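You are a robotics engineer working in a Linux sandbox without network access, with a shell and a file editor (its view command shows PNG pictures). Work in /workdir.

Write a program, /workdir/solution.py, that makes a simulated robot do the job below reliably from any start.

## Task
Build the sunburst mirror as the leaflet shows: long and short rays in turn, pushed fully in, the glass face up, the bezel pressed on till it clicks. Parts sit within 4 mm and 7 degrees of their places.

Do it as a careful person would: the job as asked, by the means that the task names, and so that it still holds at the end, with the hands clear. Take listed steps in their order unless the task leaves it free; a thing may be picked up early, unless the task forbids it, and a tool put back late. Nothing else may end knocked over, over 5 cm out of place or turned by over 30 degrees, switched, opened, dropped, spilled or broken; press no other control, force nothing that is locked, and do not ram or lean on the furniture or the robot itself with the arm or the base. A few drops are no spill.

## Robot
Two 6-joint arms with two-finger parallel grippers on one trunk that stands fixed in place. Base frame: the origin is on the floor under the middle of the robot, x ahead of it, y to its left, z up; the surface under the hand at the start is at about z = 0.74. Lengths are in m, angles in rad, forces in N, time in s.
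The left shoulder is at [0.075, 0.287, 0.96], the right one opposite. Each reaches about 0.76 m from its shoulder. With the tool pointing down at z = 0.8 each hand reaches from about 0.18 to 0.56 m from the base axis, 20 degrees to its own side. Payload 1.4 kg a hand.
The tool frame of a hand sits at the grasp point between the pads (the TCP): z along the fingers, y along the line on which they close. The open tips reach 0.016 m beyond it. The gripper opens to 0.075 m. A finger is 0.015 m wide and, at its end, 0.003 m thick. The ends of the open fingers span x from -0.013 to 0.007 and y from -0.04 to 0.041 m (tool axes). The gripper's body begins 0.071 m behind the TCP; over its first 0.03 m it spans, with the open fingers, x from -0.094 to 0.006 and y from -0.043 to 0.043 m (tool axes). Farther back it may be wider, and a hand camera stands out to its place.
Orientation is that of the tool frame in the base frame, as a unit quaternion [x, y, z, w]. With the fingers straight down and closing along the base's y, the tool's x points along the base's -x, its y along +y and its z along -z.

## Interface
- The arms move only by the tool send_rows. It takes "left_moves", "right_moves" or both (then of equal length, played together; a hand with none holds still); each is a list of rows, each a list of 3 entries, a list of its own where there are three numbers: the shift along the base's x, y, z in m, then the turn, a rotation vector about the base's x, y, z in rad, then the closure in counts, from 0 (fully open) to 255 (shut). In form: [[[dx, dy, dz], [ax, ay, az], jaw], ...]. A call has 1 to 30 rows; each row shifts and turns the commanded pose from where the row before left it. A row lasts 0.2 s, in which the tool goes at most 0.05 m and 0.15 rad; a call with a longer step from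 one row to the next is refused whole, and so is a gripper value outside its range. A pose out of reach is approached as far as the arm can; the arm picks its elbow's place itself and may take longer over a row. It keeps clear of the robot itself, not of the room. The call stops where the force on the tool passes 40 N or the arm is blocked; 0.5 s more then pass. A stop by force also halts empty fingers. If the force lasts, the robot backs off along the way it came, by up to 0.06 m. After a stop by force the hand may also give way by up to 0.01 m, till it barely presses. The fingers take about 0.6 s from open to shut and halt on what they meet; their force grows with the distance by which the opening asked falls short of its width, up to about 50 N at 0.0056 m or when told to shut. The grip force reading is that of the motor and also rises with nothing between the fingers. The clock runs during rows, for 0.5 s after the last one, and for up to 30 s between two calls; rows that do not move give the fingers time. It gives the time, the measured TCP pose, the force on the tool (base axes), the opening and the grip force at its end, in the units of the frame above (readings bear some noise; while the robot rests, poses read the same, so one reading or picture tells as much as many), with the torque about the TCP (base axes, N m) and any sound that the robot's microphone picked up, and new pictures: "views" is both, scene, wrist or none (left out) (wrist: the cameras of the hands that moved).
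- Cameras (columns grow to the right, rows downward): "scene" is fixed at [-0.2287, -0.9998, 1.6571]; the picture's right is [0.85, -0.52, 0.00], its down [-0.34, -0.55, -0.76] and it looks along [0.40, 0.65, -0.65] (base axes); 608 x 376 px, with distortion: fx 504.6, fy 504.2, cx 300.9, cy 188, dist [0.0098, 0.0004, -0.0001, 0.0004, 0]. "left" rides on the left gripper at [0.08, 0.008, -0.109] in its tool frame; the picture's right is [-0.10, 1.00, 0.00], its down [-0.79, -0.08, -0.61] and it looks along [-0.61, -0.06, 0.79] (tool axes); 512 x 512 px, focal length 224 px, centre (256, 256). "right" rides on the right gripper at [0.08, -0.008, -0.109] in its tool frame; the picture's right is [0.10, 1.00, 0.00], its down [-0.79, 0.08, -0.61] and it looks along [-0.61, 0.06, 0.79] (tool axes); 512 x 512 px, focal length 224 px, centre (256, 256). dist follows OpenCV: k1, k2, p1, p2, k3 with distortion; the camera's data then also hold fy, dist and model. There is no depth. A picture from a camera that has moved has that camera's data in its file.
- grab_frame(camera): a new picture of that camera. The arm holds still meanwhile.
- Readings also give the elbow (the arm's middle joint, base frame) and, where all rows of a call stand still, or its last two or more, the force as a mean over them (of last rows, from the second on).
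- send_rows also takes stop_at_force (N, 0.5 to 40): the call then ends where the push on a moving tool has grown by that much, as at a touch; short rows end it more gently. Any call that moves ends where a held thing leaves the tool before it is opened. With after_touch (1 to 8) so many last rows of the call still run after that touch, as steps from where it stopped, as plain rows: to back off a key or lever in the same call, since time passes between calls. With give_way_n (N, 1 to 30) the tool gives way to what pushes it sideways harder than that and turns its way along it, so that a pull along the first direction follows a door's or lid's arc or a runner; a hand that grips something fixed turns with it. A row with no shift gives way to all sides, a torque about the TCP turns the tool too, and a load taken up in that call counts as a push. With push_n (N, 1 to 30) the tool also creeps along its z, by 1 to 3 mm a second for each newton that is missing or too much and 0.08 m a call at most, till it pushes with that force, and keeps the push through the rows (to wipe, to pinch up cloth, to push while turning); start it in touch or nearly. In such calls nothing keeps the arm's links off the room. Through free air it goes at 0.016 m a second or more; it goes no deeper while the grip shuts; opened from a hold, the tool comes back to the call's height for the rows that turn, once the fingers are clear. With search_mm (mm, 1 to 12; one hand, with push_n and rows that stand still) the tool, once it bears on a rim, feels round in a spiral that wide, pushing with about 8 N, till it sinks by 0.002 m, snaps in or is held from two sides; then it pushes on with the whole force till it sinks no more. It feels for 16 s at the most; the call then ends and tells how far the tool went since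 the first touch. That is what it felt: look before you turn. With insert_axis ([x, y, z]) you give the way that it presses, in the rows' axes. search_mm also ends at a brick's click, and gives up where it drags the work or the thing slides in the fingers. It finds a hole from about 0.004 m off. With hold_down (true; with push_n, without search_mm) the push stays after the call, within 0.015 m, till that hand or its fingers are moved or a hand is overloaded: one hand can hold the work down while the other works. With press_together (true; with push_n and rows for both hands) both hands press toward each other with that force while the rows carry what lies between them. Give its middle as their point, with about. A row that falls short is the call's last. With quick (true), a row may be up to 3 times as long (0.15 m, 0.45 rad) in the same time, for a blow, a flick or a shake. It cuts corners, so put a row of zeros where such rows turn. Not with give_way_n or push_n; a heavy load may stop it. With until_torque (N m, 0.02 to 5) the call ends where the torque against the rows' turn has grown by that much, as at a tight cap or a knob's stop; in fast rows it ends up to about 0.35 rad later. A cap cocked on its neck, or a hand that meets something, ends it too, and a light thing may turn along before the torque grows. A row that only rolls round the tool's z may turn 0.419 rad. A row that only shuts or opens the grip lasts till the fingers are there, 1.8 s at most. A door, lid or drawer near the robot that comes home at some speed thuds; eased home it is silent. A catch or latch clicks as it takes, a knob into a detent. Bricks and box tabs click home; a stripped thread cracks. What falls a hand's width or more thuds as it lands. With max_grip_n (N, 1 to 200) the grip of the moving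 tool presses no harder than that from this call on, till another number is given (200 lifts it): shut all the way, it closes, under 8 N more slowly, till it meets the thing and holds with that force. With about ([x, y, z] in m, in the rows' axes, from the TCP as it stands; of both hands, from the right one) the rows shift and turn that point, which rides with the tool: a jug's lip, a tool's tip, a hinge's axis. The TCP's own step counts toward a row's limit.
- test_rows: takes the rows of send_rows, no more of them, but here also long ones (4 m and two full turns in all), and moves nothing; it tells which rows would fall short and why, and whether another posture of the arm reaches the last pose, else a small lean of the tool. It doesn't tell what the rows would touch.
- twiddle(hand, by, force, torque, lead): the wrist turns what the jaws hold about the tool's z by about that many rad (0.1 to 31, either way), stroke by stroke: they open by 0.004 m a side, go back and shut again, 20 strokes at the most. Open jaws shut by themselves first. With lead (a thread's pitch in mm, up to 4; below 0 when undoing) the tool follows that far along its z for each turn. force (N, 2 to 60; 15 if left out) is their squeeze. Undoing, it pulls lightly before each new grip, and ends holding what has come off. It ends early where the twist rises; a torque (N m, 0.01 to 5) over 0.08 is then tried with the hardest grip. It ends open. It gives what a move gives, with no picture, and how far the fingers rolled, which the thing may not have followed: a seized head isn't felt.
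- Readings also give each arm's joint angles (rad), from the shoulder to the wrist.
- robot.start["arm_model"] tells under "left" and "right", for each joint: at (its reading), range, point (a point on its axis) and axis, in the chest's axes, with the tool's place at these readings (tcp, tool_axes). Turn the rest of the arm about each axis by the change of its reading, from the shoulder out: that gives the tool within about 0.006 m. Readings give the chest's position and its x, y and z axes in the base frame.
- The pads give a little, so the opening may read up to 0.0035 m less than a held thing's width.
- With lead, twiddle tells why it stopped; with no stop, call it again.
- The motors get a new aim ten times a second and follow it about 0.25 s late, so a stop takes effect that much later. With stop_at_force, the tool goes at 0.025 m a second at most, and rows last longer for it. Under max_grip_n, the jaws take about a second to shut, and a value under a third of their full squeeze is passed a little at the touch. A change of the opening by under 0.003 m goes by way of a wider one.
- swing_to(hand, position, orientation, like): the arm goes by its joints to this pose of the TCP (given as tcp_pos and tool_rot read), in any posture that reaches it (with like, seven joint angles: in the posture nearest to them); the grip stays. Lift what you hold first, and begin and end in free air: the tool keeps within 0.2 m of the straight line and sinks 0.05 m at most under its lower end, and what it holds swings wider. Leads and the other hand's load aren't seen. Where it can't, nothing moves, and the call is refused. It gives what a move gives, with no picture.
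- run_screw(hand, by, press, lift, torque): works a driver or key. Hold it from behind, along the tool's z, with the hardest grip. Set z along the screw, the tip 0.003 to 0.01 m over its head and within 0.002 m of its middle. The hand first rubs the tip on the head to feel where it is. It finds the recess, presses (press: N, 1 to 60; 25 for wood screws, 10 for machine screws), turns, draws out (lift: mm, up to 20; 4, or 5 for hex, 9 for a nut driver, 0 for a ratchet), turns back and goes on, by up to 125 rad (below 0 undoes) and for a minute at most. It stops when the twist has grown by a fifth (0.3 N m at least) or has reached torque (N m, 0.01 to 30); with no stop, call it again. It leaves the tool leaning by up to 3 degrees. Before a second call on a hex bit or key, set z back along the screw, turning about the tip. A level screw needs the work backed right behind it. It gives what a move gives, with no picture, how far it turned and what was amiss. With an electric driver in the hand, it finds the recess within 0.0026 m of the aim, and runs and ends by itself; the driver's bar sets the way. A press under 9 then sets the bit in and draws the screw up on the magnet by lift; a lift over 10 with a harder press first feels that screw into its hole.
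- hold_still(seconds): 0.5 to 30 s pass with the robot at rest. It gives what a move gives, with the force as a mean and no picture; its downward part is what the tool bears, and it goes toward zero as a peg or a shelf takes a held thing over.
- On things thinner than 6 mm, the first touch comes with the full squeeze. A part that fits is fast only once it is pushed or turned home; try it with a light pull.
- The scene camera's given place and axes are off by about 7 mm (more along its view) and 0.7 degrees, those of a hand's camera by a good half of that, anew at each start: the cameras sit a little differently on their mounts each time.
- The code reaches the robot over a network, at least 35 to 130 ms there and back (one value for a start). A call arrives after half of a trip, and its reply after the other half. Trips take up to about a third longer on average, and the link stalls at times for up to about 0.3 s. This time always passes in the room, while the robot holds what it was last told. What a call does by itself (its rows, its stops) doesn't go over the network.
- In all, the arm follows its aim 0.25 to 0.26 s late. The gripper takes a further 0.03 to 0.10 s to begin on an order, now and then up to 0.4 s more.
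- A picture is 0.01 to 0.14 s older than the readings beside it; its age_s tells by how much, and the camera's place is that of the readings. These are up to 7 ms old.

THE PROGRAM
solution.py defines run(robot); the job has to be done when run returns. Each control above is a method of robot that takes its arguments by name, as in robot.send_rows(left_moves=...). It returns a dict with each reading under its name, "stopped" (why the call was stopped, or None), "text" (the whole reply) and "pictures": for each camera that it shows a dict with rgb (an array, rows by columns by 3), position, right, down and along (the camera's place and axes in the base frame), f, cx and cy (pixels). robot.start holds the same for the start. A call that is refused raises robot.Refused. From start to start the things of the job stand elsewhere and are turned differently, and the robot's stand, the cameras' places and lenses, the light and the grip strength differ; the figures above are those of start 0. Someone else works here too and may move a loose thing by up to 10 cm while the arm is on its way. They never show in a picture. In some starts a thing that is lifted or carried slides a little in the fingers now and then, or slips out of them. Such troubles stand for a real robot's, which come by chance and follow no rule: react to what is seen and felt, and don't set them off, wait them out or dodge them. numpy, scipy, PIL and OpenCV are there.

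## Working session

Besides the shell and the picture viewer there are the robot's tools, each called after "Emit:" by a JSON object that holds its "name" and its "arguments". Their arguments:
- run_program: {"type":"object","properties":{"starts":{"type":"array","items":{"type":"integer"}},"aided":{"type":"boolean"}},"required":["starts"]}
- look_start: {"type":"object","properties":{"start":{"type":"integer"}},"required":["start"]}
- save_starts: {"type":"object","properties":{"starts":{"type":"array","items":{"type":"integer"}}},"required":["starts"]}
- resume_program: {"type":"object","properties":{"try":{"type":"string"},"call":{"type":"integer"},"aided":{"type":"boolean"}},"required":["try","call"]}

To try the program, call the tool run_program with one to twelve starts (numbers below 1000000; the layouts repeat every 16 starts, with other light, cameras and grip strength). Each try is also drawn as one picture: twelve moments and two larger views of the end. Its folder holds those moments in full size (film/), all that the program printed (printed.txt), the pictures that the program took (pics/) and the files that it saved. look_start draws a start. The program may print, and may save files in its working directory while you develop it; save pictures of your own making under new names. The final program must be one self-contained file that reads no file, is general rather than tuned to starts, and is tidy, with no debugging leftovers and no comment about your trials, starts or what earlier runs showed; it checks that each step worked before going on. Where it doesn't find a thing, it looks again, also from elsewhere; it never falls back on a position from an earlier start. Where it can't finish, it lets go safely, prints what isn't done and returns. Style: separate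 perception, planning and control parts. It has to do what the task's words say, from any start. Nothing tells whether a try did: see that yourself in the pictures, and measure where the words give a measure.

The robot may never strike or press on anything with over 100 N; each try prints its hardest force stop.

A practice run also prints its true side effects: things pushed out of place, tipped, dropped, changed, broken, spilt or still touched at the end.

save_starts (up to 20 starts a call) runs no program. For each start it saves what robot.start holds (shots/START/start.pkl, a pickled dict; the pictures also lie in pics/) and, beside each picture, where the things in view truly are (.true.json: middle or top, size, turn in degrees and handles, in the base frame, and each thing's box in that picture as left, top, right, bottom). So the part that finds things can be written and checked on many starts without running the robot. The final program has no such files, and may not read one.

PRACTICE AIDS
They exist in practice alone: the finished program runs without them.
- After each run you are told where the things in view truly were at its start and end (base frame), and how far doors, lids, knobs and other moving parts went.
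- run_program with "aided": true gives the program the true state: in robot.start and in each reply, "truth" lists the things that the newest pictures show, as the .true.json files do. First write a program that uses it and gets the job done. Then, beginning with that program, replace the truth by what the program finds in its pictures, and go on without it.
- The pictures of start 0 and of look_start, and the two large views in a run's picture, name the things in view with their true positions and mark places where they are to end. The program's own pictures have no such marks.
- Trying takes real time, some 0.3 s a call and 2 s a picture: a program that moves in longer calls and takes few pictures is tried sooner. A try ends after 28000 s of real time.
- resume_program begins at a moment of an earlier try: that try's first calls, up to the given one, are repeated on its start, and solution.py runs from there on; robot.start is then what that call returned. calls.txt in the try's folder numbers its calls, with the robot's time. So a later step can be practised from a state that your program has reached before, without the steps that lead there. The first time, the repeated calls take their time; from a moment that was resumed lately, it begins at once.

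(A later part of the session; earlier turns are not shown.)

```bash
cd /workdir; cat src/p2_planning.py
```

```text
# ======================================================================================
# Planning
# ======================================================================================

HOVER = 0.055  # height of the fingertips between two places
TRUNK_FRONT, TRUNK_TOP = 0.16, -0.085  # the plate that bears the arms, from the chest
FEED_ANGLE = np.radians(62)  # from here, on its own side, an arm feeds a ray by its first joint alone

OPENING = {"long": 0.03, "short": 0.03, "hub": FULL_OPENING, "mirror": FULL_OPENING, "bezel": 0.044}
GRIP_WIDTH = {"long": 0.016, "short": 0.016, "hub": 0.064, "mirror": 0.0565, "bezel": 0.021}
RAY_GRIP = pose((0.018, 0, -0.004))

# Stances of the left hand: x, y, height, yaw and forward lean in degrees.
REST = (0.27, 0.36, 0.17, 0, 0)
SURVEY = [(0.28, 0.14, 0.18, -15, 0), (0.39, 0.10, 0.17, -25, 20), (0.38, 0.16, 0.15, -95, 5),
          (0.39, 0.38, 0.17, 10, 20), (0.37, 0.36, 0.16, 85, 5), REST]
SEARCH = [(0.31, 0.44, 0.14, 55, 0), (0.41, 0.44, 0.13, 40, 10), (0.42, 0.26, 0.12, -5, 20),
          (0.41, 0.10, 0.12, -45, 10), (0.32, 0.08, 0.14, -75, 0), (0.29, 0.26, 0.14, -60, 0), (0.3, 0.26, 0.14, 70, 0)]


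def stance(sign, x, y, height, yaw, lean):
    return level_pose((x, sign * y), height, sign * np.radians(yaw)) @ pose(turn=(0, -np.radians(lean), 0))


def backed_off(hand, distance=HOVER):
    return hand @ pose((0, 0, distance))


def shortfall(value, wanted, scale):
    """A cost that grows as a value falls below what is wanted."""
    return (np.maximum(wanted - value, 0) / scale) ** 2


def _grasps(kind):
    """The ways to hold a part, as hand poses in its frame, and how much each is to be avoided."""
    turns = [pose(turn=(0, 0, angle)) for angle in np.arange(24) * np.pi / 12]
    if kind in BLADE:
        upright = [(pose((shift, 0, 0)) @ RAY_GRIP @ turns[half], 20 * abs(shift) + half / 40)
                   for shift in (0, -0.009, 0.007, 0.02) for half in (0, 12) if shift < 0.3 * BLADE[kind]]
    elif kind == "bezel":
        wall = (BEZEL_RADIUS + BEZEL_BORE) / 2
        upright = [(turn @ pose((-0.004, sign * wall, 0.016)), 0) for turn in turns for sign in (1, -1)]
    else:
        upright = [(raised(turn, HUB_TOP - 0.003 if kind == "hub" else 0.005), 0) for turn in turns]
    leans = product(np.radians([0, 12, -12, 24, -24, -35]), np.radians([0, 10, -10, 20, -20, 30, -30] if kind in BLADE else [0]))
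    hands, costs = [], []
    for (hand, cost), (pitch, roll) in product(upright, leans):
        if np.hypot(pitch, roll) < np.radians(40):
            hands.append(hand @ pose((0, 0, 0.003 * abs(pitch) + 0.007 * abs(roll)), (roll, 0, 0)) @ pose(turn=(0, pitch, 0)))
            costs.append(cost + abs(pitch) * (1 if kind in BLADE else 4) + 4 * abs(roll))
    return np.array(hands), np.array(costs)


GRASPS = {kind: _grasps(kind) for kind in SOLIDS}


def hand_points(opening):
    """Points on the fingers, the gripper's body and the camera."""
    points = [*product((-0.006, 0.094), (-0.043, 0.043), (0.087, 0.16)), *product((-0.1, -0.06), (-0.03, 0.03), (0.105, 0.16))]
    for z in (0, 0.008, 0.016, 0.028, 0.045, 0.062):
        near, far, thickness = (np.interp(z, FINGER[:, 0], column) for column in FINGER[:, 1:].T)
        points += product((near, (near + far) / 2, far), np.outer((1, -1), (opening / 2, opening / 2 + thickness)).flat, [z])
    return np.array(points)


def distance_to(discs, points):
    """The distance from each point to the nearest of the posts that stand on these discs."""
    least = np.ones(points.shape[:-1])
    for x, y, top, radius in discs:
        aside = np.hypot(points[..., 0] - x, points[..., 1] - y) - radius
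        least = np.minimum(least, aside if points.shape[-1] == 2 else np.maximum(aside, points[..., 2] - top))
    return least


def straight_path(chain, start, hand, speed, pivot, corners):
    """Joint goals, one per row, that take the hand to a pose. Seen from above, the pivot goes
    straight; seen from the side, so does the lowest of the corners. Both ride on the hand."""
    end, room = chain.solve(hand)
    if room < -0.04:
        raise Failure(f"an arm cannot reach {hand[:3, 3].round(3).tolist()}")
    distance = max(length(hand[:3, 3] - chain.forward(start)[:3, 3]), 0.2 * np.abs(end - start)[3:].max())
    blend = np.linspace(start, end, int(distance / (speed * ROW_SECONDS)) + 2)
    hands = chain.forward(blend)
    places = np.c_[transform(hands, [pivot])[:, 0, :2], transform(hands, corners)[..., 2].min(axis=1)]
    hands[:, :3, 3] += np.linspace(places[0], places[-1], len(places)) - places
    path, room = chain.solve(hands)
    return np.where(room[:, None] > -0.08, path, blend)[1:]


def motion_of(jacobian, hand, held):
    """How a frame that rides on the hand shifts and turns with each joint."""
    lever = (hand @ held - hand)[:3, 3]
    return np.r_[jacobian[:3] + np.cross(jacobian[3:].T, lever).T, jacobian[3:]]


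def trimming_step(motion, miss, scatter):
    """The small joint step that best makes up for a miss. Every joint that moves adds its
    scatter, so as few as will do are used."""
    best, least = np.zeros(6), miss @ miss
    for moving in np.array(list(product((0, 1), repeat=6)))[1:]:
        step = np.linalg.lstsq(motion * moving, miss, rcond=None)[0] * moving
        left = np.sum((miss - motion @ step) ** 2) + np.sum((motion * moving * scatter) ** 2)
        if left < least and np.all(np.abs(step) >= moving * np.maximum(scatter, 0.002)):
            best, least = step, left
    return best


def feeling_paths(height):
    """Two stretches of places for a tenon's end, in the frame of its socket. It wags in a little
    too low and rises, the more so the harder it presses, since the wrist gives way downwards."""
    steps = np.arange(27)
    rise = np.interp(steps, (0, 1, 5, 12, 26), (0, 0.0003, 0.0005, 0.002, 0.0052))
    return np.split(np.c_[0.001 - 0.0007 * steps, np.resize((0, 0.0007, 0, -0.0007), 27), height + rise], [13])


@dataclass
class Move:
    side: str
    grasp: int
    target: np.ndarray


class Planner:
    """Chooses arms, grasps, places and routes."""

    def __init__(self, scene, chains, chest):
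        self.scene, self.chains = scene, chains
        self.trunk = np.array([chest[0] + TRUNK_FRONT, chest[2] + TRUNK_TOP])
        self.spot = None
        self.misses = Counter()

    def choose_spot(self):
        """Finds where between the arms there is room to build the sunburst."""
        space, places = self.scene.space, np.outer(np.arange(0.3, 0.46, 0.005), (1, 0))
        cost = (shortfall(space.clearance(places), 0.18, 0.01) + shortfall(places[:, 0] - space.front, 0.15, 0.03)
                + ((places[:, 0] - 0.36) / 0.05) ** 2)
        self.spot = places[np.argmin(cost)]

    def _obstacles(self, part):
        spared = self.scene.assembly() if part is self.scene.hub else [part]
        return [disc for other in self.scene.parts() if other not in spared for disc in other.footprint()]

    def hand_cost(self, side, hands, opening, part=None):
        """How awkward these poses are for a hand that works on a part; infinite if out of reach."""
        chain, space = self.chains[side], self.scene.space
        angles, room = chain.solve(hands)
        fine = room > 0
        cost = np.full(len(hands), np.inf)
        if fine.any():
            room = np.minimum(room[fine], chain.solve(raised(hands[fine], HOVER))[1])
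            points = transform(hands[fine], hand_points(opening))
            xy, height = points[..., :2], points[..., 2] - TABLE_Z
            to_trunk = (points[..., ::2] - self.trunk).max(axis=-1).min(axis=-1)
            to_overhang = np.where(np.abs(height - space.OVERHEAD) < 0.022, space.clearance(xy, True), 1).min(axis=-1)
            cost[fine] = (shortfall(distance_to(self._obstacles(part), points).min(axis=-1), 0.008, 0.003)
                          + shortfall((space.clearance(xy) + 0.3 * height).min(axis=-1), 0.025, 0.015)
                          + shortfall(to_overhang, 0.02, 0.03) + shortfall(to_trunk, 0.03, 0.01)
                          + shortfall(room, 0.12, 0.1) + 0.05 * angles[fine, 5] ** 2
                          + np.where((room > 0) & (to_trunk > 0.005), 0, np.inf))
        return cost

    def best_pose(self, hands, opening, part=None, sides=tuple(SIDES), bias=0):
        """The arm and the one of these hand poses that suit each other best."""
        costs = np.array([self.hand_cost(side, np.array(hands), opening, part) + bias for side in sides])
        if not np.isfinite(costs.min()):
            raise Failure("no arm reaches the hub")
        side, index = np.unravel_index(np.argmin(costs), costs.shape)
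        return sides[side], hands[index]

    def move(self, part, offers):
        """The best way to take a part to one of the poses on offer: for each arm, poses and their costs."""
        grasps, awkward = GRASPS[part.kind]
        best, least = None, np.inf
        for side, (targets, costs) in offers.items():
            missed = [self.misses[part, side, grasp] for grasp in range(len(grasps))]
            taking = awkward + missed + self.hand_cost(side, part.pose @ grasps, OPENING[part.kind], part)
            chosen = np.argsort(taking)[:min(600 // len(targets), np.isfinite(taking).sum())]
            if len(chosen):
                ends = (np.array(targets)[:, None] @ grasps[chosen]).reshape(-1, 4, 4)
                putting = self.hand_cost(side, ends, OPENING[part.kind], part).reshape(len(targets), -1)
                total = taking[chosen] + putting + np.array(costs)[:, None]
                target, grasp = np.unravel_index(np.argmin(total), total.shape)
                if total.min() < least:
                    best, least = Move(side, chosen[grasp], targets[target]), total.min()
        if best is None:
            raise Failure(f"no arm can move the {NAMES[part.kind]}")
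        return best

    def _work_area(self):
        """Discs that cover the sunburst, the lanes for feeding it and the hub's way there."""
        sweep = HUB_RADIUS + BLADE["long"] + 0.008
        area = [(*self.spot, 0, sweep)] + [(*self.spot + 0.14 * heading(sign * FEED_ANGLE), 0, 0.045) for sign in (1, -1)]
        width = sweep if self.scene.fitted else HUB_RADIUS + 0.004
        if length(self.scene.hub.xy - self.spot) > 0.03:
            area += [(*place, 0, width) for place in np.linspace(self.scene.hub.xy, self.spot, 8)]
        return area

    def in_the_way(self):
        """The loose parts in the work area, the outermost first."""
        area = self._work_area()
        gaps = {part: np.min(distance_to(area, part.footprint()[:, :2]) - part.footprint()[:, 3]) for part in self.scene.loose}
        return sorted((part for part in gaps if gaps[part] < 0.006), key=gaps.get, reverse=True)

    def parking(self, part):
        """Free poses for a part outside the work area, with their costs."""
        space = self.scene.space
        places = np.mgrid[space.front + 0.04:0.56:0.02, -0.56:0.56:0.02].reshape(2, -1).T
        yaws = part.yaw + np.radians([0, 45, -45, 90, -90] if part.kind in BLADE else [0, 60, -60])
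        poses = np.repeat([Part.lying(part.kind, np.zeros(2), yaw).pose for yaw in yaws], len(places), axis=0)
        places = np.tile(places, (len(yaws), 1))
        poses[:, :2, 3] += places
        discs = part.footprint(poses)
        xy, radius = discs[..., :2], discs[0, 0, 3]
        reach = np.min([length(places - chain.shoulder) for chain in self.chains.values()], axis=0)
        cost = (shortfall(distance_to(self._obstacles(part) + self._work_area(), xy).min(axis=1) - radius, 0.026, 0.007)
                + shortfall(space.clearance(xy, True).min(axis=1) - radius, 0.03, 0.015)
                + shortfall(xy[..., 0].min(axis=1) - radius - space.front, 0.04, 0.015)
                + shortfall(0.44, reach, 0.04) + shortfall(places[:, 0], 0.29, 0.04) + 4 * length(places - part.xy))
        best = np.argsort(cost)[:40]
        return poses[best], cost[best]

    def feeding_lanes(self, favoured):
        """For each arm, where it lays a ray down before feeding it."""
        return {side: ([lane(level_pose(self.spot, 0, sign * FEED_ANGLE) @ socket_in_hub(0))],
                       [0.5 * (side != favoured)]) for side, sign in SIDES.items()}

    def next_socket(self, kind, side):
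        """The empty socket for this kind of ray that is nearest to an arm's lane, and the turn to there."""
        turns = {number: wrap(SIDES[side] * FEED_ANGLE - yaw_of(self.scene.socket(number)))
                 for number in range(SOCKETS) if ray_kind(number) == kind and number not in self.scene.fitted}
        number = min(turns, key=lambda number: abs(turns[number]))
        return number, turns[number]

    def way_out(self, part):
        """The shift that takes a barely lifted part from under anything that may overhang it."""
        shifts = np.array([size * heading(angle) for size in (0, 0.02, 0.04, 0.06) for angle in np.arange(16) * np.pi / 8])
        discs = part.footprint()
        xy, radius = discs[:, :2] + shifts[:, None], discs[0, 3]
        tall = [disc for disc in self._obstacles(part) if disc[2] > TABLE_Z + RAY_THICKNESS + 0.001]
        cost = (shortfall(self.scene.space.clearance(xy, True).min(axis=1) - radius, 0.035, 0.015)
                + shortfall(distance_to(tall, xy).min(axis=1) - radius, 0.006, 0.002) + 10 * length(shifts))
        return shifts[np.argmin(cost)]

    def route(self, start, goal):
        """Poses that lead from one place above the table to another, higher where clutter is near."""
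        line = np.linspace(start[:2, 3], goal[:2, 3], 20)
        cluttered = length(line[0] - line[-1]) > 0.06 and self.scene.space.clearance(line, True)[4:-4].min() < 0.04
        level = TABLE_Z + (0.1 if cluttered else HOVER)
        return [raised(hand, level - hand[2, 3]) for hand in (start, goal) if hand[2, 3] < level - 0.015] + [goal]


def lane(socket):
    """Where a ray lies on the table, ready for this socket."""
    return socket @ pose((TENON + 0.012, 0, RAY_THICKNESS / 2 - SOCKET_Z))


def viewpoint(target, azimuth, aside, height, lean, mount):
    """The hand pose whose camera is so far before and above a place on the table."""
    return level_pose(target - aside * heading(azimuth), height, azimuth) @ pose(turn=(0, -lean, 0)) @ pose(-mount[:3, 3])
```

```bash
cd /workdir; head -300 src/p1_perception.py
```

```text
# ======================================================================================
# Perception
# ======================================================================================

def _tapered(*sections):
    """A convex solid along x, from sections (x, half width, half height)."""
    return np.array([(x, a * y, b * z) for x, y, z in sections for a in (1, -1) for b in (1, -1)])


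def _turned(*rings):
    """A convex solid about z, from rings (radius, z)."""
    return np.array([(*radius * heading(angle), z) for radius, z in rings for angle in np.arange(90) * np.pi / 45])


def _blade(kind):
    side, top = RAY_WIDTH / 2, RAY_THICKNESS / 2 - 0.0002
    return _tapered((0.0004, side, top), (0.55 * BLADE[kind], side, top), (BLADE[kind], 0.0012, top))


def finger_solids(opening):
    return [np.array([(x, sign * (opening / 2 + 0.0003 + y), z) for z, near, far, thickness in pair
                      for x in (near, far) for y in (0, thickness)])
            for sign in (1, -1) for pair in (FINGER[:2], FINGER[1:])]


TENON_SOLID = _tapered((0.0004, 0.005, 0.004), (0.002 - TENON, 0.005, 0.004), (-TENON, 0.003, 0.002))
SOLIDS = {
    "long": [_blade("long"), TENON_SOLID],
    "short": [_blade("short"), TENON_SOLID],
    "hub": [_turned((HUB_RADIUS, 0), (HUB_RADIUS, HUB_TOP))],
    "mirror": [_turned((MIRROR_RADIUS, 0), (MIRROR_RADIUS, MIRROR_TOP))],
    "bezel": [_turned((BEZEL_RADIUS, 0), (BEZEL_RADIUS, 0.021), (BEZEL_BORE, BEZEL_TOP))],
}

# How far a fit may move a pose: shift along and turn about x, y and z.
FIXED = np.zeros(6)
SLIDING = np.array([0.1, 0.1, 0, 0, 0, 0.5])
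SLIPPING = np.array([0.005, 0.002, 0.0005, 0.005, 0.02, 0.03])
BLUR_SPREAD = 0.3  # px by which a camera may show the thin rays fatter or leaner


@dataclass(eq=False)
class Part:
    kind: str
    pose: np.ndarray
    solids: list = None
    shown: float = 0.0  # share of its outline that was in plain view in the last fit
    support: float = 0.0  # share of that which lay on an edge of its colour

    def __post_init__(self):
        self.solids = self.solids or SOLIDS[self.kind]

    @classmethod
    def lying(cls, kind, middle, yaw=0.0):
        if kind in BLADE:
            return cls(kind, level_pose(middle - heading(yaw) * (BLADE[kind] - TENON) / 2, RAY_THICKNESS / 2, yaw))
        return cls(kind, level_pose(middle, 0, yaw))

    @property
    def centre(self):
        return transform(self.pose, ((BLADE[self.kind] - TENON) / 2 if self.kind in BLADE else 0, 0, 0))

    @property
    def xy(self):
        return self.centre[:2]

    @property
    def yaw(self):
        return yaw_of(self.pose)

    def footprint(self, poses=None):
        """Discs (x, y, height of the top, radius) that cover the part, here or at other poses."""
        poses = self.pose if poses is None else poses
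        if self.kind in BLADE:
            spine = np.linspace(0.005 - TENON, BLADE[self.kind] - 0.005, 10)
            tops, radius = np.array([(x, 0, RAY_THICKNESS / 2) for x in spine]), RAY_WIDTH / 2
        else:
            radius, _, top = self.solids[0].max(axis=0)
            tops = np.array([(0, 0, top)])
        discs = transform(poses, tops)
        return np.concatenate([discs, np.full(discs.shape[:-1] + (1,), radius)], axis=-1)


def sample(image, pixels):
    """Interpolated values of a picture at pixel positions."""
    grid = np.atleast_3d(pixels).astype(np.float32) if pixels.ndim == 3 else pixels[None].astype(np.float32)
    values = cv2.remap(image, grid, None, cv2.INTER_LINEAR, borderMode=cv2.BORDER_CONSTANT)
    return values if pixels.ndim == 3 else values[0]


def table_tint(pictures):
    """The colour of the table, which fills most of the bright half of these pictures."""
    pixels = np.concatenate([picture["rgb"][:230:3, ::3].reshape(-1, 3) for picture in pictures]) + 4.0
    bright = pixels[pixels[:, 1] > np.median(pixels[:, 1])]
    return np.median(bright / bright[:, 1:2], axis=0).astype(np.float32)


class View:
    """One picture of a hand's camera, sorted by colour. `mount` is the camera's pose in the hand."""

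    def __init__(self, picture, hand, mount, tint, opening):
        self.camera, self.mount, self.focal = hand @ mount, mount, picture["f"]
        self.middle = np.array([picture["cx"], picture["cy"]]) - 0.5
        self.rgb = (picture["rgb"].astype(np.float32) + 4) / tint
        self.open = np.zeros(self.rgb.shape[:2], np.float32)
        self.open[3:345, 3:-3] = 1
        self.open[self.silhouette(Part("fingers", hand, finger_solids(opening)), 3)] = 0
        self._sort_colours()

    def _sort_colours(self):
        smooth = cv2.GaussianBlur(self.rgb, (0, 0), 0.7)
        red, blue = np.log(smooth[..., 0] / smooth[..., 1]), np.log(smooth[..., 2] / smooth[..., 1])
        plain = (np.abs(red) < 0.06) & (np.abs(blue) < 0.07)
        exposure = np.percentile(smooth[..., 1][plain & (self.open > 0)], 75)
        self.rgb /= exposure
        self.light = smooth[..., 1] / exposure
        glare = (self.light > 1.22) | ((self.light > 0.8) & (blue - red > 0.2))
        gold = ndimage.binary_dilation((blue < -0.22) & (red + blue < -0.18), iterations=8, mask=glare)
        teal = ndimage.binary_dilation((red < -0.24) & (blue < 0.4), iterations=8, mask=glare)
        sheen = (red > 0.015) & (red + 0.6 * blue > 0.09) & (self.light > 0.33)
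        self.masks = {
            "table": plain & (self.light > 0.4), "long": gold, "bezel": gold, "short": teal,
            "hub": ((red > 0.08) | sheen) & (self.light < 0.78) & ~gold,
            "mirror": ((blue - red > 0.09) | ((self.light < 0.3) & (red < 0.04)) | (self.light > 1.22)) & (red > -0.24) & ~gold,
            "fingers": self.rgb.mean(axis=2) < 0.45,
        }

    @property
    def hand(self):
        return self.camera @ inverse(self.mount)

    def project(self, points):
        local = (points - self.camera[:3, 3]) @ self.camera[:3, :3]
        return local[..., :2] / np.maximum(local[..., 2:], 0.01) * self.focal + self.middle

    def ground(self, pixels, height):
        """Where the lines of sight through these pixels are at a height above the table."""
        lines = np.c_[(pixels - self.middle) / self.focal, np.ones(len(pixels))] @ self.camera[:3, :3].T
        drop = TABLE_Z + height - self.camera[2, 3]
        return self.camera[:2, 3] + lines[:, :2] * drop / np.minimum(lines[:, 2:], -0.01)

    def silhouette(self, part, margin=0):
        image = np.zeros(self.open.shape, np.uint8)
        for solid in part.solids:
            hull = cv2.convexHull(np.rint(self.project(transform(part.pose, solid))).astype(np.int32))
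            cv2.fillConvexPoly(image, hull, 1)
            cv2.polylines(image, [hull], True, 1, 2 * margin + 1)
        return image > 0

    def outline(self, part):
        """Points along the part's outline, with the outward direction in the picture at each."""
        points, normals, hulls = [], [], []
        for solid in part.solids:
            corners = transform(part.pose, solid)
            corners = corners[cv2.convexHull(self.project(corners).astype(np.float32), returnPoints=False)[:, 0]]
            pixels = self.project(corners)
            sides = np.roll(pixels, -1, axis=0) - pixels
            outward = sides[:, ::-1] * (1, -1) / (length(sides)[:, None] + 1e-9)
            travelled = np.r_[0, np.cumsum(np.minimum(length(sides), 300))]
            places = np.interp(np.arange(0, travelled[-1], 2.0), travelled, np.arange(len(travelled)))
            index, share = places.astype(int), places[:, None] % 1
            points.append(corners[index] * (1 - share) + np.roll(corners, -1, axis=0)[index] * share)
            normals.append(outward[index])
            hulls.append((outward, np.sum(outward * pixels, axis=1)))
        points, normals = np.concatenate(points), np.concatenate(normals)
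        beyond = self.project(points) + 1.5 * normals
        free = np.all([(beyond @ outward.T - offsets).max(axis=1) > 0 for outward, offsets in hulls], axis=0)
        return points[free], normals[free]

    def edges(self, part, reach):
        """Outline points that have an edge of the part's colour within reach (px), their outward
        directions and the distances to those edges. Also rates how well the part sits."""
        points, normals = self.outline(part)
        part.shown = part.support = 0.0
        if not len(points):
            return points, normals, np.zeros(0)
        steps = np.arange(-reach - 4, reach + 4.1, 0.5)
        lines = self.project(points)[:, None] + normals[:, None] * steps[:, None]
        inside = sample(self.masks[part.kind].astype(np.float32), lines)
        fall = ndimage.correlate1d(inside, np.r_[np.ones(5), 0, -np.ones(5)] / 5, axis=1)
        best = np.argmax((fall - 0.2 * np.abs(steps) / reach)[:, 8:-8], axis=1)[:, None] + 8
        change = length(np.gradient(sample(self.rgb, lines), axis=1)) ** 2
        near = best + np.arange(-3, 4)
        weights = np.take_along_axis(change, near, 1) + 1e-9
        offsets = np.sum(weights * steps[near], axis=1) / weights.sum(axis=1)
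        clear = sample(self.open, lines) > 0.5
        shown = clear[:, len(steps) // 2]
        found = np.take_along_axis((fall > 0.65) & clear, best, 1)[:, 0] & shown
        part.shown = shown.mean()
        part.support = np.sum(found / (1 + (offsets / 1.5) ** 4)) / max(shown.sum(), 10)
        return points[found], normals[found], offsets[found]

    def fit(self, parts, spread=SLIDING, camera_spread=FIXED, reaches=(6, 3, 2)):
        """Moves the parts (in their own axes) and the camera (in base axes), within their
        spreads, until the outlines lie on the edges in the picture."""
        camera, starts = self.camera, [part.pose for part in parts]
        spreads = [spread * (1, 1, 1, 1, 1, part.kind in BLADE) for part in parts]
        scales = np.concatenate([camera_spread, *spreads, [BLUR_SPREAD]])
        total = np.zeros(len(scales))
        for reach in reaches:
            rows, offsets = [np.zeros((0, len(scales)))], [np.zeros(0)]
            for number, part in enumerate(parts, 1):
                points, normals, offset = self.edges(part, reach)
                slope = np.stack([np.sum((self.project(points + 1e-5 * axis) - self.project(points)) * normals, axis=1)
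                                  for axis in np.eye(3)], axis=1) / 1e-5
                row = np.zeros((len(points), len(scales)))
                row[:, :6] = -np.c_[slope, np.cross(points - self.camera[:3, 3], slope)]
                axes, lever = part.pose[:3, :3], points - part.pose[:3, 3]
                row[:, 6 * number:6 * number + 6] = np.c_[slope @ axes, np.cross(lever, slope) @ axes]
                row[:, -1] = part.kind in BLADE
                rows.append(row * scales)
                offsets.append(offset)
            rows, offsets = np.concatenate(rows), np.concatenate(offsets)
            step = np.zeros(len(scales))
            for tolerance in reach * np.array([1, 0.5, 0.25, 0.25]):
                weighted = rows.T / (1 + ((offsets - rows @ step) / tolerance) ** 2)
                step = np.linalg.solve(weighted @ rows + np.eye(len(scales)), weighted @ offsets - total)
            total += step
            twists = (total * scales)[:-1].reshape(-1, 6)
            self.camera = twisted(camera, twists[0])
            for part, start, twist in zip(parts, starts, twists[1:]):
                part.pose = start @ pose(twist[:3], twist[3:])
        for part in parts:
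            self.edges(part, 3)

    def on_table(self, part):
        """The share of the part's surroundings that shows bare table."""
        points, normals = self.outline(part)
        around = self.project(points) + 4 * normals
        shown = sample(self.open, around)
        return np.sum(shown * sample(self.masks["table"].astype(np.float32), around)) / max(shown.sum(), 1)

    def hide(self, parts):
        for part in parts:
            self.open[self.silhouette(part, 2)] = 0

    def lacks(self, part):
        """Whether the picture shows the whole place of a part, and nothing of its colour there."""
        place = self.silhouette(part, 6)
        return place.any() and self.open[place].min() > 0 and self.masks[part.kind][place].mean() < 0.03

    def bare(self, parts):
        """The one stretch of the picture that shows nothing but the table and these parts."""
        calm = self.masks["table"] & (ndimage.gaussian_gradient_magnitude(np.log(self.light), 0.8) < 0.025)
        for part in parts:
            calm |= self.silhouette(part, 6)
        patches, _ = ndimage.label(ndimage.binary_opening(calm & (self.open > 0), iterations=2))
        largest = patches == np.argmax(np.bincount(patches.ravel(), minlength=2)[1:]) + 1
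        return cv2.morphologyEx(largest.astype(np.float32), cv2.MORPH_CLOSE, np.ones((13, 13))) * self.open


def _blobs(view, kind):
    """The rim pixels of each patch of a part's colour."""
    mask = (view.masks[kind] & (view.open > 0)).astype(np.uint8)
    mask = cv2.morphologyEx(mask, cv2.MORPH_OPEN, np.ones((3, 3) if kind in BLADE else (5, 5)))
    contours, _ = cv2.findContours(mask, cv2.RETR_EXTERNAL, cv2.CHAIN_APPROX_NONE)
    return [contour[:, 0].astype(float) for contour in contours if len(contour) > 30]


def _ray_guesses(view, kind, rim):
    points = view.ground(rim, RAY_THICKNESS / 2)
    axes = np.linalg.eigh(np.cov(points.T))[1][:, ::-1]
    spans = points @ axes
    middle, size = axes @ (spans.max(axis=0) + spans.min(axis=0)) / 2, np.ptp(spans, axis=0)
    if not 0.7 < size[0] / (BLADE[kind] + TENON) < 1.6 or size[1] > 0.055:
        return []
    yaw = np.arctan2(axes[1, 0], axes[0, 0])
    return [Part.lying(kind, middle, yaw), Part.lying(kind, middle, yaw + np.pi)]


def _disc_guesses(view, kind, rim):
    radius, height = SOLIDS[kind][0][:, 0].max(), SOLIDS[kind][0][:, 2].mean()
    rim = rim[sample(cv2.erode(view.open, np.ones((5, 5))), rim) > 0.5]
    points = view.ground(rim, height)
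    if len(points) < 30 or not 1.4 < np.ptp(points, axis=0).max() / radius < 3.4:
        return []
    middle = points.mean(axis=0)
    for _ in range(30):
        spokes = points - middle
        misses = length(spokes) - radius
        middle = middle + np.average(spokes * (misses / length(spokes))[:, None], 0, 1 / (1 + (misses / 0.01) ** 2))
    return [Part.lying(kind, middle)]


def find_parts(view, least_support=0.75, kinds=tuple(SOLIDS)):
    """The parts that lie on the table in plain view, near enough to be measured."""
    found, eye = [], view.camera[:3, 3]
    for kind in kinds:
        for rim in _blobs(view, kind):
            guesses = (_ray_guesses if kind in BLADE else _disc_guesses)(view, kind, rim)
            if not guesses or length(guesses[0].centre - eye) > min(0.52, 2.4 * (eye[2] - TABLE_Z)):
                continue
            height = guesses[0].centre[2] - TABLE_Z
            for guess in guesses:
                view.fit([guess], SLIDING + (0, 0, 0.002, 0, 0, 0), reaches=(8, 4, 2) if kind in BLADE else (16, 8, 4, 2))
            part = max(guesses, key=lambda guess: guess.support)
            if part.support > least_support and part.shown > (0.9 if kind in BLADE else 0.5) and view.on_table(part) > 0.45:
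                found.append(Part.lying(kind, view.ground(view.project(part.centre[None]), height)[0], part.yaw))
```

```bash
cd /workdir; sed -n '301,$p' src/p1_perception.py
```

```text
    return found


def levelling(height, tilt):
    """The spread for a camera whose height and tilt are to be found from what lies on the table."""
    return np.array([0, 0, height, tilt, tilt, 0])


def level_roughly(view):
    """Levels the view of an arm whose errors are not yet known, and returns the parts in it."""
    view.fit(find_parts(view, 0.4), SLIDING, levelling(0.02, 0.06), (8, 6, 4, 2))
    found = find_parts(view)
    view.fit(found, SLIDING, levelling(0.01, 0.03))
    return found


def find_mount(pictures, mount, tint):
    """The camera's true pose in the hand, from the outline of the open fingers."""
    even = [picture["rgb"] * (150 / np.percentile(picture["rgb"][:230], 75)) for picture in pictures]
    view = View(dict(pictures[0], rgb=np.max(even, axis=0)), np.eye(4), mount, tint, FULL_OPENING)
    view.open[:] = 0
    view.open[200:335] = 1
    fingers = Part("fingers", np.eye(4), finger_solids(FULL_OPENING))
    view.fit([fingers], FIXED, np.repeat([0.008, 0.008], 3), reaches=(24, 16, 10, 6, 3, 2, 2))
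    if fingers.support < 0.5:
        raise Failure("a camera does not show its fingers")
    return view.camera


HUB_ANGLES = np.arange(720) * np.pi / 360


def _round_the_hub(view, hub, radii, heights):
    """The pixels of circles about the hub's axis."""
    circles = [np.c_[radius * heading(HUB_ANGLES).T, np.full(len(HUB_ANGLES), z)] for radius, z in np.broadcast(radii, heights)]
    return view.project(transform(hub.pose, circles))


def _peak(scores):
    """The angle and height of the highest of these scores, one for each step of HUB_ANGLES."""
    best = np.argmax(scores)
    before, at, after = scores.take([best - 1, best, best + 1], mode="wrap")
    return (best + 0.5 * (before - after) / min(before - 2 * at + after, -1e-9)) * HUB_ANGLES[1], at


def socket_turn(view, hub):
    """How far the dark sockets in the hub's side are turned from its pose, and how plain they are."""
    eye = transform(inverse(hub.pose), view.camera[:3, 3])
    facing = (eye[:2] @ heading(HUB_ANGLES) - HUB_RADIUS) / length(eye)
    pixels = _round_the_hub(view, hub, HUB_RADIUS, SOCKET_Z + np.array([-0.002, 0, 0.002]))
    shade = np.log(sample(view.light, pixels).mean(axis=0) + 0.03)
    wood = sample(view.open, pixels).min(axis=0) * (facing > 0.2) * (shade < -0.6)
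    rise = ndimage.gaussian_filter1d(shade, 1.5, order=1, mode="wrap") * ndimage.minimum_filter1d(wood, 9, mode="wrap")
    half = round(SOCKET_WIDTH / 2 / HUB_RADIUS / HUB_ANGLES[1])
    both_walls = np.sqrt(np.maximum(np.roll(rise, -half), 0) * np.maximum(-np.roll(rise, half), 0))
    turn, plainness = _peak((both_walls * facing).reshape(SOCKETS, -1).sum(axis=0))
    return wrap(turn, SOCKET_STEP), plainness


class Grain:
    """The stripes of the wood on the hub's top. They tell its turn where no socket shows."""

    RADII = np.r_[0.012:0.025:0.002, 0.039:0.0615:0.001]

    def __init__(self):
        self.stripes = np.zeros((len(self.RADII), len(HUB_ANGLES)))
        self.seen = np.zeros_like(self.stripes)

    def _read(self, view, hub):
        pixels = _round_the_hub(view, hub, self.RADII, HUB_TOP)
        tones = np.log(np.maximum(sample(view.rgb, pixels) @ (1, 0, -0.5), 0.02))
        woods = sample(view.masks["hub"] * view.open, pixels)
        stripes, seen = [], []
        for radius, tone, wood in zip(self.RADII, tones, woods):
            width = 0.002 / radius / HUB_ANGLES[1]
            seen.append(ndimage.gaussian_filter1d(wood, 1.5 * width, mode="wrap") > 0.97)
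            stripes.append(np.clip(width * ndimage.gaussian_filter1d(tone, width, order=1, mode="wrap"), -0.15, 0.15))
        return np.array(stripes) * seen, np.array(seen, float)

    def axis(self, view, hub):
        """The direction of the stripes, from the hub's x."""
        energy = np.sum(self._read(view, hub)[0] ** 2, axis=0)
        return np.angle(energy @ np.exp(2j * HUB_ANGLES)) / 2

    def learn(self, view, hub):
        stripes, seen = self._read(view, hub)
        self.stripes += stripes
        self.seen += seen

    def turn(self, view, hub):
        """How far the grain is turned from the hub's pose, and how well it matches there."""
        def matched(now, known):
            return np.fft.irfft(np.sum(np.fft.rfft(now) * np.fft.rfft(known).conj(), axis=0))

        stripes, seen = self._read(view, hub)
        known = self.stripes / np.maximum(self.seen, 1)
        strength = (matched(stripes ** 2, self.seen > 0) + 0.3) * (matched(seen, known ** 2) + 0.3)
        turn, likeness = _peak(matched(stripes, known) / np.sqrt(strength))
        return wrap(turn), likeness


def calibrate(shots):
    """Finds the errors of the arms with which all pictures agree on where the parts lie.
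    Each shot is (chain, joint angles, levelled view, parts found in it)."""
    chains = list({id(chain): chain for chain, *_ in shots}.values())
    shots = [shot for shot in shots if shot[3]]
    parts = [part for *_, found in shots for part in found]
    in_camera = [transform(inverse(view.camera), [part.centre for part in found]) for *_, view, found in shots]
    alike = np.triu([[a.kind == b.kind and abs(wrap(a.yaw - b.yaw, np.pi)) < 0.35 for a in parts] for b in parts], 1)
    doubt = 0.001 + 0.02 * length(np.concatenate(in_camera)) ** 2
    scatter = np.array([0.003, 0.002, 0.002, 0.004, 0.004, 0.002])
    split = len(chains) * len(Chain.ERROR_SPREAD)

    def places(values):
        for chain, errors in zip(chains, values[:split].reshape(len(chains), -1)):
            chain.errors = errors * Chain.ERROR_SPREAD
        spots, stretches = [], []
        for (chain, angles, view, found), points, slack in zip(shots, in_camera, values[split:].reshape(-1, 6)):
            camera = chain.forward(angles + slack * scatter) @ view.mount
            lines = points @ camera[:3, :3].T
            stretch = ([part.centre[2] for part in found] - camera[2, 3]) / np.minimum(lines[:, 2], -0.02)
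            spots.append(camera[:2, 3] + lines[:, :2] * stretch[:, None])
            stretches.append(stretch - 1)
        return np.concatenate(spots), np.concatenate(stretches)

    def misfit(values):
        spots, stretches = places(values)
        gaps = (spots[first] - spots[second]) / np.hypot(doubt[first], doubt[second])[:, None]
        return np.r_[np.arcsinh(gaps.ravel()), np.arcsinh(stretches / 0.015), values]

    values, spots = np.zeros(split + 6 * len(shots)), np.array([part.xy for part in parts])
    for gate in (0.05, 0.025, 0.015):
        first, second = np.nonzero(alike & (length(spots[:, None] - spots) < gate))
        values = least_squares(misfit, values, max_nfev=15).x
        spots = places(values)[0]
    for part, spot in zip(parts, spots):
        part.pose = pose((*(spot - part.xy), 0)) @ part.pose
    for (chain, angles, view, _), slack in zip(shots, values[split:].reshape(-1, 6)):
        view.camera = chain.forward(angles + slack * scatter) @ view.mount


class FreeSpace:
    """A map of where the table was seen to be free: at its surface, and up to OVERHEAD above it."""

    CELL, OVERHEAD = 0.005, 0.055

    def __init__(self):
        self.cells = np.stack(np.mgrid[0:0.9:self.CELL, -0.85:0.85:self.CELL], axis=-1)
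        self.free = np.zeros((2,) + self.cells.shape[:2], bool)
        self.front, self.distances = None, None

    def add(self, view, parts):
        bare = view.bare(parts)
        near = length(self.cells - view.camera[:2, 3]) < 1.8 * (view.camera[2, 3] - TABLE_Z)
        for free, height in zip(self.free, (0, self.OVERHEAD)):
            points = np.dstack([self.cells, np.full(near.shape, TABLE_Z + height)])
            free |= near & (sample(bare, view.project(points)) > 0.5)
        self.front = self.cells[np.argmax(self.free[0].sum(axis=1) > 20), 0, 0]
        off_table = self.cells[..., 0] < self.front + 0.06
        surface, overhead = (ndimage.binary_closing(free | off_table, iterations=2) | off_table for free in self.free)
        self.distances = [self.CELL * (ndimage.distance_transform_edt(free) - ndimage.distance_transform_edt(~free))
                          for free in (surface, surface & overhead)]

    def clearance(self, xy, overhead=False):
        """The distance from each place to the nearest thing that is no part of the job."""
        index = np.moveaxis((xy - self.cells[0, 0]) / self.CELL, -1, 0)
        return ndimage.map_coordinates(self.distances[overhead], index, order=1, mode="nearest")


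def socket_in_hub(number):
    return pose(turn=(0, 0, number * SOCKET_STEP)) @ pose((HUB_RADIUS, 0, SOCKET_Z))


def ray_kind(socket):
    return "short" if socket % 2 else "long"


class Scene:
    """What is known of the parts: the hub, what is fitted to it, and what still lies loose.
    A fitted part is filed under its place: the number of a socket, "mirror" or "bezel"."""

    COUNTS = {"hub": 1, "long": 6, "short": 6, "mirror": 1, "bezel": 1}
    DROOP = 0.03  # rad by which a ray hangs in its socket

    def __init__(self):
        self.hub, self.grain, self.space = None, Grain(), FreeSpace()
        self.loose, self.fitted = [], {}

    def assembly(self):
        return [self.hub, *self.fitted.values()] if self.hub else []

    def parts(self):
        return self.loose + self.assembly()

    def missing(self):
        kinds = [part.kind for part in self.parts()]
        return sum(max(count - kinds.count(kind), 0) for kind, count in self.COUNTS.items())

    def socket(self, number):
        return self.hub.pose @ socket_in_hub(number)

    def gap(self, ray, number):
        """How far a ray's shoulder stands off a socket."""
        return (inverse(self.socket(number)) @ ray.pose)[0, 3]

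    def attach(self, part, place):
        self.loose = [other for other in self.loose if other is not part]
        self.fitted[place] = part
        if part.kind in BLADE:
            part.pose = self.socket(place) @ pose((max(self.gap(part, place), 0), 0, 0), (0, self.DROOP, 0))
            part.solids = SOLIDS[part.kind][:1]
        else:
            part.pose = level_pose(part.xy, HUB_TOP, part.yaw)

    def place_hub(self, new):
        change = new @ inverse(self.hub.pose)
        for part in self.fitted.values():
            part.pose = change @ part.pose
        self.hub.pose = new

    def note(self, found, close):
        """Enters a part that was seen. Only a close look overrules what is known."""
        known = [part for part in self.parts() if part.kind == found.kind and length(part.xy - found.xy) < 0.022]
        if known:
            part = min(known, key=lambda part: length(part.xy - found.xy))
            if close and part in self.loose:
                part.pose = found.pose if part.kind in BLADE else level_pose(found.xy, 0, part.yaw)
            return part
        if found.kind == "hub":
            self.hub = self.hub or found
        else:
            self.loose.append(found)
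        return found

    def _follow_hub(self, view, camera_spread):
        """Finds the hub near its last pose, or else anywhere by its grain."""
        camera, whole = view.camera, view.open
        elsewhere = [guess.pose for rim in _blobs(view, "hub") for guess in _disc_guesses(view, "hub", rim)]
        for start in [self.hub.pose] + elsewhere:
            hub = Part("hub", start)
            if length(hub.centre - camera[:3, 3]) > 0.42:
                continue
            view.fit([hub], SLIDING, reaches=(24, 12, 6))
            view.open = whole.copy()
            view.hide(self.fitted.values() if length(hub.xy - self.hub.xy) < 0.01 else [])
            view.fit([hub], SLIDING, camera_spread)
            turn, likeness = self.grain.turn(view, hub)
            view.camera, view.open = camera, whole
            if hub.shown > 0.05 and hub.support > 0.4 and (likeness > 0.5 or start is self.hub.pose and hub.support > 0.7):
                self.place_hub(level_pose(hub.xy, 0, hub.yaw + turn * (likeness > 0.5)))
                return True
        return False

    def observe(self, view, camera_spread, held=None):
        """Levels the view, brings the parts that it shows up to date and returns them."""
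        whole = view.open.copy()
        view.hide([held] if held else [])
        seen = self.assembly() if self.hub and self._follow_hub(view, camera_spread) else []
        view.hide(self.fitted.values())
        found = find_parts(view, 0.55, [kind for kind in SOLIDS if kind != "hub" or not self.hub])
        hubs = [Part("hub", self.hub.pose)] if seen else []
        view.fit(found + hubs, SLIDING, camera_spread)
        for hub in hubs:
            self.place_hub(hub.pose)
        seen += [self.note(part, length(part.centre - view.camera[:3, 3]) < 0.3) for part in found if part.support > 0.7]
        self.loose = [part for part in self.loose if part in seen or not view.lacks(part)]
        view.open = whole
        return seen

    def measure_rays(self, view):
        """Measures the fitted rays that are in plain view. Returns their numbers."""
        measured = []
        for number in set(self.fitted) & set(range(SOCKETS)):
            known = self.fitted[number]
            guesses = [Part(known.kind, self.socket(number) @ pose((gap, 0, 0), (0, self.DROOP, 0)), known.solids)
                       for gap in (0, 0.008, 0.016)]
            for guess in guesses:
                view.fit([guess], np.array([0.01, 0.0003, 0, 0, 0, 0.03]))
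            ray = max(guesses, key=lambda guess: guess.support)
            if ray.shown > 0.75 and ray.support > 0.6:
                known.pose = ray.pose
                measured.append(number)
        return measured
```

View /workdir/start0/pics/000_scene.png

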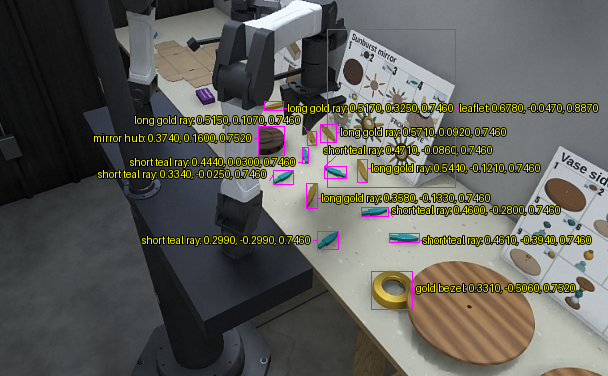

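```bash
cd /workdir; cat dev/ed.py; cat dev/rl.py; cat dev/t_mb.py | head -80; cat shots/0/pics/*scene*.true.json | head -c 2500
```

```text
import glob
def rep(old,new):
    hits=[(f,open(f).read()) for f in sorted(glob.glob('/workdir/src/p*.py'))]
    hits=[(f,s) for f,s in hits if old in s]
    assert len(hits)==1 and hits[0][1].count(old)==1,(len(hits),old[:80])
    open(hits[0][0],'w').write(hits[0][1].replace(old,new))
def between(a,b,new):
    """replace from a (inclusive) up to b (exclusive)"""
    hits=[(f,open(f).read()) for f in sorted(glob.glob('/workdir/src/p*.py'))]
    hits=[(f,s) for f,s in hits if a in s]
    assert len(hits)==1 and hits[0][1].count(a)==1,(len(hits),a)
    f,s=hits[0];i=s.index(a);j=s.index(b,i+len(a)) if b else len(s)
    open(f,'w').write(s[:i]+new+s[j:])
"""python3 rl.py run cols scale x0,y0,x1,y1 calls...  (suffix m: masks, r: raw)"""
exec(open('/workdir/dev/lib.py').read()); exec(open('/workdir/dev/wrap.py').read())
import json,functools
@functools.lru_cache(None)
def rundata(run):
    d=sorted(glob.glob('/workdir/runs/%s*'%run))[0] if not glob.glob('/workdir/runs/'+run) else '/workdir/runs/'+run
    snaps,big=pickle.load(open(d+'/snaps.pkl','rb'));L=[s for s in snaps if s[0]=='look']
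    F=sorted([f for f in glob.glob(d+'/pics/*.png') if '/000_' not in f and 'scene' not in f],key=lambda f:int(f.split('/')[-1].split('_')[0]))
    F=F[-len(L):]
    return {s[1]:(s,f) for s,f in zip(L,F)},big
def snap(run,call):
    L,big=rundata(run);s,f=L[call];B=_loads(s[2],None,_loads(big));j=json.load(open(f[:-3]+'json'))
    p=dict(rgb=cv2.imread(f)[...,::-1].copy(),f=j['f'],cx=j['cx'],cy=j['cy']);B.hands.arm.picture=lambda:p
    return B,s[3],s[4],p
def redo(run,call):
    B,T,args,p=snap(run,call)
    try: seen=B.hands.look(*args[0],**args[1])
    except Failure as e: print(call,e);seen=[]
    return B,T,seen,p
__all__=[k for k in globals() if not k.startswith('__')]
if __name__=='__main__':
    run,cols,sc=sys.argv[1],int(sys.argv[2]),float(sys.argv[3]);c=(np.array(list(map(int,sys.argv[4].split(','))))*sc).astype(int);ims=[]
    for a in sys.argv[5:]:
        if ':' in a: run,a=a.split(':')
        n=int(a.rstrip('mr'))
        if a[-1]=='r': im=cv2.resize(snap(run,n)[3]['rgb'][...,::-1],None,fx=sc,fy=sc,interpolation=cv2.INTER_CUBIC)
        else:
            B,T,seen,p=redo(run,n);v=B.hands.view
            im=cv2.resize(masks(v,512),None,fx=sc,fy=sc,interpolation=0) if a[-1]=='m' else draw(v,B.scene.parts(),sc,512,False)
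        im=im[c[1]:c[3],c[0]:c[2]].copy();cv2.putText(im,a,(3,14),0,.5,(0,0,255),1);ims.append(im)
    sheet(ims,cols)
def main(robot):
    arms,parts=survey(robot);a=arms['left'];b=arms['right'];hub=nearest(parts,'hub',np.zeros(2))
    STATE.update({s:(b.mount,b.tint,b.chain.errors) for s,b in arms.items()})
    def hf(a,v,o,held):
        o.pose=v.hand@held;v.fit([o],np.array([.003,.003,.002,.03,.03,0]));h=inverse(v.hand)@o.pose
        v.open[v.silhouette(o,3)]=0
        v.fit([hub],SLIDING*[1,1,0,0,0,0],levelling(.003,0),reaches=(30,15,8,3));a.adopt(v);o.pose=v.hand@h;log('  fit',rel(hub.pose,o.pose)[:5],'sup %.2f %.2f %.2f'%(o.support,hub.support,hub.shown),tr(a,'round' if o.kind=='mirror' else 'bezel'),tr(a,'hub'));return h
    def both(a,v,o):
        o.pose=level_pose(hub.xy,HUB_TOP,0);v.fit([hub],SLIDING*[1,1,0,0,0,0],levelling(.003,0),reaches=(15,8,3));a.adopt(v);v.fit([o],np.array([.01,.01,.002,.03,.03,0]),reaches=(12,6,3,2))
        log('free',rel(hub.pose,o.pose)[:5],'%.2f'%o.support,tr(a,'round' if o.kind=='mirror' else 'bezel'),tr(a,'hub'))
    for a,kind,G,w in ((a,'mirror',pose((0,0,.006),(0,0,-.6)),.075),(b,'bezel',pose(turn=(0,0,.4))@pose((0,-.0355,.0165)),.044)):
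        o=nearest(parts,kind,np.zeros(2));o.pose=level_pose(o.xy,0,0);a.go(raised(o.pose@G,.1));held=pick(a,o,G,w)
        T=lambda z:level_pose(hub.xy+((.0025,0) if kind=='mirror' else (0,0)),HUB_TOP+z,yaw_of(a.here@held))
        v=a.go(raised(a.here,.06),T(.025)@inverse(held),look=True);held=hf(a,v,o,held)
        z=.007 if kind=='mirror' else .018
        v=a.go(T(z)@inverse(held),speed=.04,look=True);held=hf(a,v,o,held)
        for z in np.linspace(z,.001,3):
            trim(a,held,T(z),np.array([.0004,.0004,.001,.02,.02,.05]),6);hf(a,look(a),o,held)
        a.jaw(a.width+.005);both(a,look(a),o)
        if kind=='mirror':
            for t in (0,1.3):
                H=level_pose(hub.xy,HUB_TOP+.006,yaw_of(a.here)+t);v=a.go(H,H@pose((0,.007,0)),H@pose((0,-.007,0)),H,speed=.03,free=False,look=True);both(a,v,o)
        a.jaw(w-.004);v=a.go(raised(a.here,.04),speed=.05,look=True);both(a,v,o)
        if kind=='mirror':a.go(P(a,.27,.36,.17,0,0))
    a.opening=.066;H=level_pose(o.xy,HUB_TOP+.023,.4);a.go(raised(H,.03),raised(H,.012));a.go(raised(H,.002),speed=.03,free=False)
    for f in (3,8,14,20,26,32):
        a.follow([a.angles],force=(0,0,-f),free=False,look=True);KEEP.append((a.side,a.reply));log(f,a.force,rel(H,a.here)[:3],tr(a,'bezel'))
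    v=a.go(raised(H,.04),speed=.05,look=True);both(a,v,o);v=a.go(looking(hub.xy,1,40,.2),look=True);both(a,v,o);log(tr(a,'round'))
{"time_s": 0.0, "things": [{"name": "mirror hub", "centre": [0.374, 0.16, 0.752], "size": [0.128, 0.128, 0.025], "yaw": -14.0, "tilt": 0, "foot_top_z": [0.74, 0.765], "box": [258, 126, 284, 155]}, {"name": "long gold ray", "centre": [0.571, 0.092, 0.746], "size": [0.099, 0.017, 0.012], "yaw": -98.0, "tilt": 0, "foot_top_z": [0.74, 0.752], "box": [320, 124, 336, 142]}, {"name": "short teal ray", "centre": [0.444, 0.03, 0.746], "size": [0.071, 0.017, 0.012], "yaw": 65.0, "tilt": 0, "foot_top_z": [0.74, 0.752], "box": [302, 147, 308, 163]}, {"name": "long gold ray", "centre": [0.544, -0.121, 0.746], "size": [0.099, 0.017, 0.012], "yaw": -114.0, "tilt": 0, "foot_top_z": [0.74, 0.752], "box": [357, 159, 367, 182]}, {"name": "short teal ray", "centre": [0.46, -0.28, 0.746], "size": [0.071, 0.017, 0.012], "yaw": -21.0, "tilt": 0, "foot_top_z": [0.74, 0.752], "box": [361, 207, 388, 216]}, {"name": "long gold ray", "centre": [0.358, -0.133, 0.746], "size": [0.099, 0.017, 0.012], "yaw": -138.0, "tilt": 0, "foot_top_z": [0.74, 0.752], "box": [306, 183, 317, 208]}, {"name": "short teal ray", "centre": [0.471, -0.086, 0.746], "size": [0.071, 0.017, 0.012], "yaw": 113.0, "tilt": 0, "foot_top_z": [0.74, 0.752], "box": [324, 166, 346, 178]}, {"name": "long gold ray", "centre": [0.347, 0.318, 0.746], "size": [0.099, 0.017, 0.012], "yaw": -159.0, "tilt": 0, "foot_top_z": [0.74, 0.752]}, {"name": "short teal ray", "centre": [0.334, -0.025, 0.746], "size": [0.071, 0.017, 0.012], "yaw": 10.0, "tilt": 0, "foot_top_z": [0.74, 0.752], "box": [273, 170, 293, 184]}, {"name": "long gold ray", "centre": [0.515, 0.107, 0.746], "size": [0.099, 0.017, 0.012], "yaw": 71.0,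 "tilt": 0, "foot_top_z": [0.74, 0.752], "box": [307, 131, 316, 145]}, {"name": "short teal ray", "centre": [0.299, -0.299, 0.746], "size": [0.071, 0.017, 0.012], "yaw": 12.0, "tilt": 0, "foot_top_z": [0.74, 0.752], "box": [317, 231, 338, 249]}, {"name": "long gold ray", "centre": [0.517, 0.325, 0.746], "size": [0.099, 0.017, 0.012], "yaw": 172.0, "tilt": 0, "foot_top_z": [0.74, 0.752], "box": [264, 101, 283, 110]}, {"name": "short teal ray", "centre": [0.461, -0.394, 0.746], "size": [0.071, 0.017, 0.012], "yaw": -38.0, "tilt": 0, "foot_top_z": [0.74, 0.752], "box": [389, 233, 419, 242]}, {"name": "round mirror", "centre": [0.427, 0.41, 0.747], "size": [0.058, 0.058, 0.014], "yaw": -8.0, "tilt": 0, "foot_top_z": [0.74, 0.754]}, {"name": "gold bezel", "centre": [0.331, -0.506, 0.752], "size": [0.094, 0.094, 0.025], "yaw"
```

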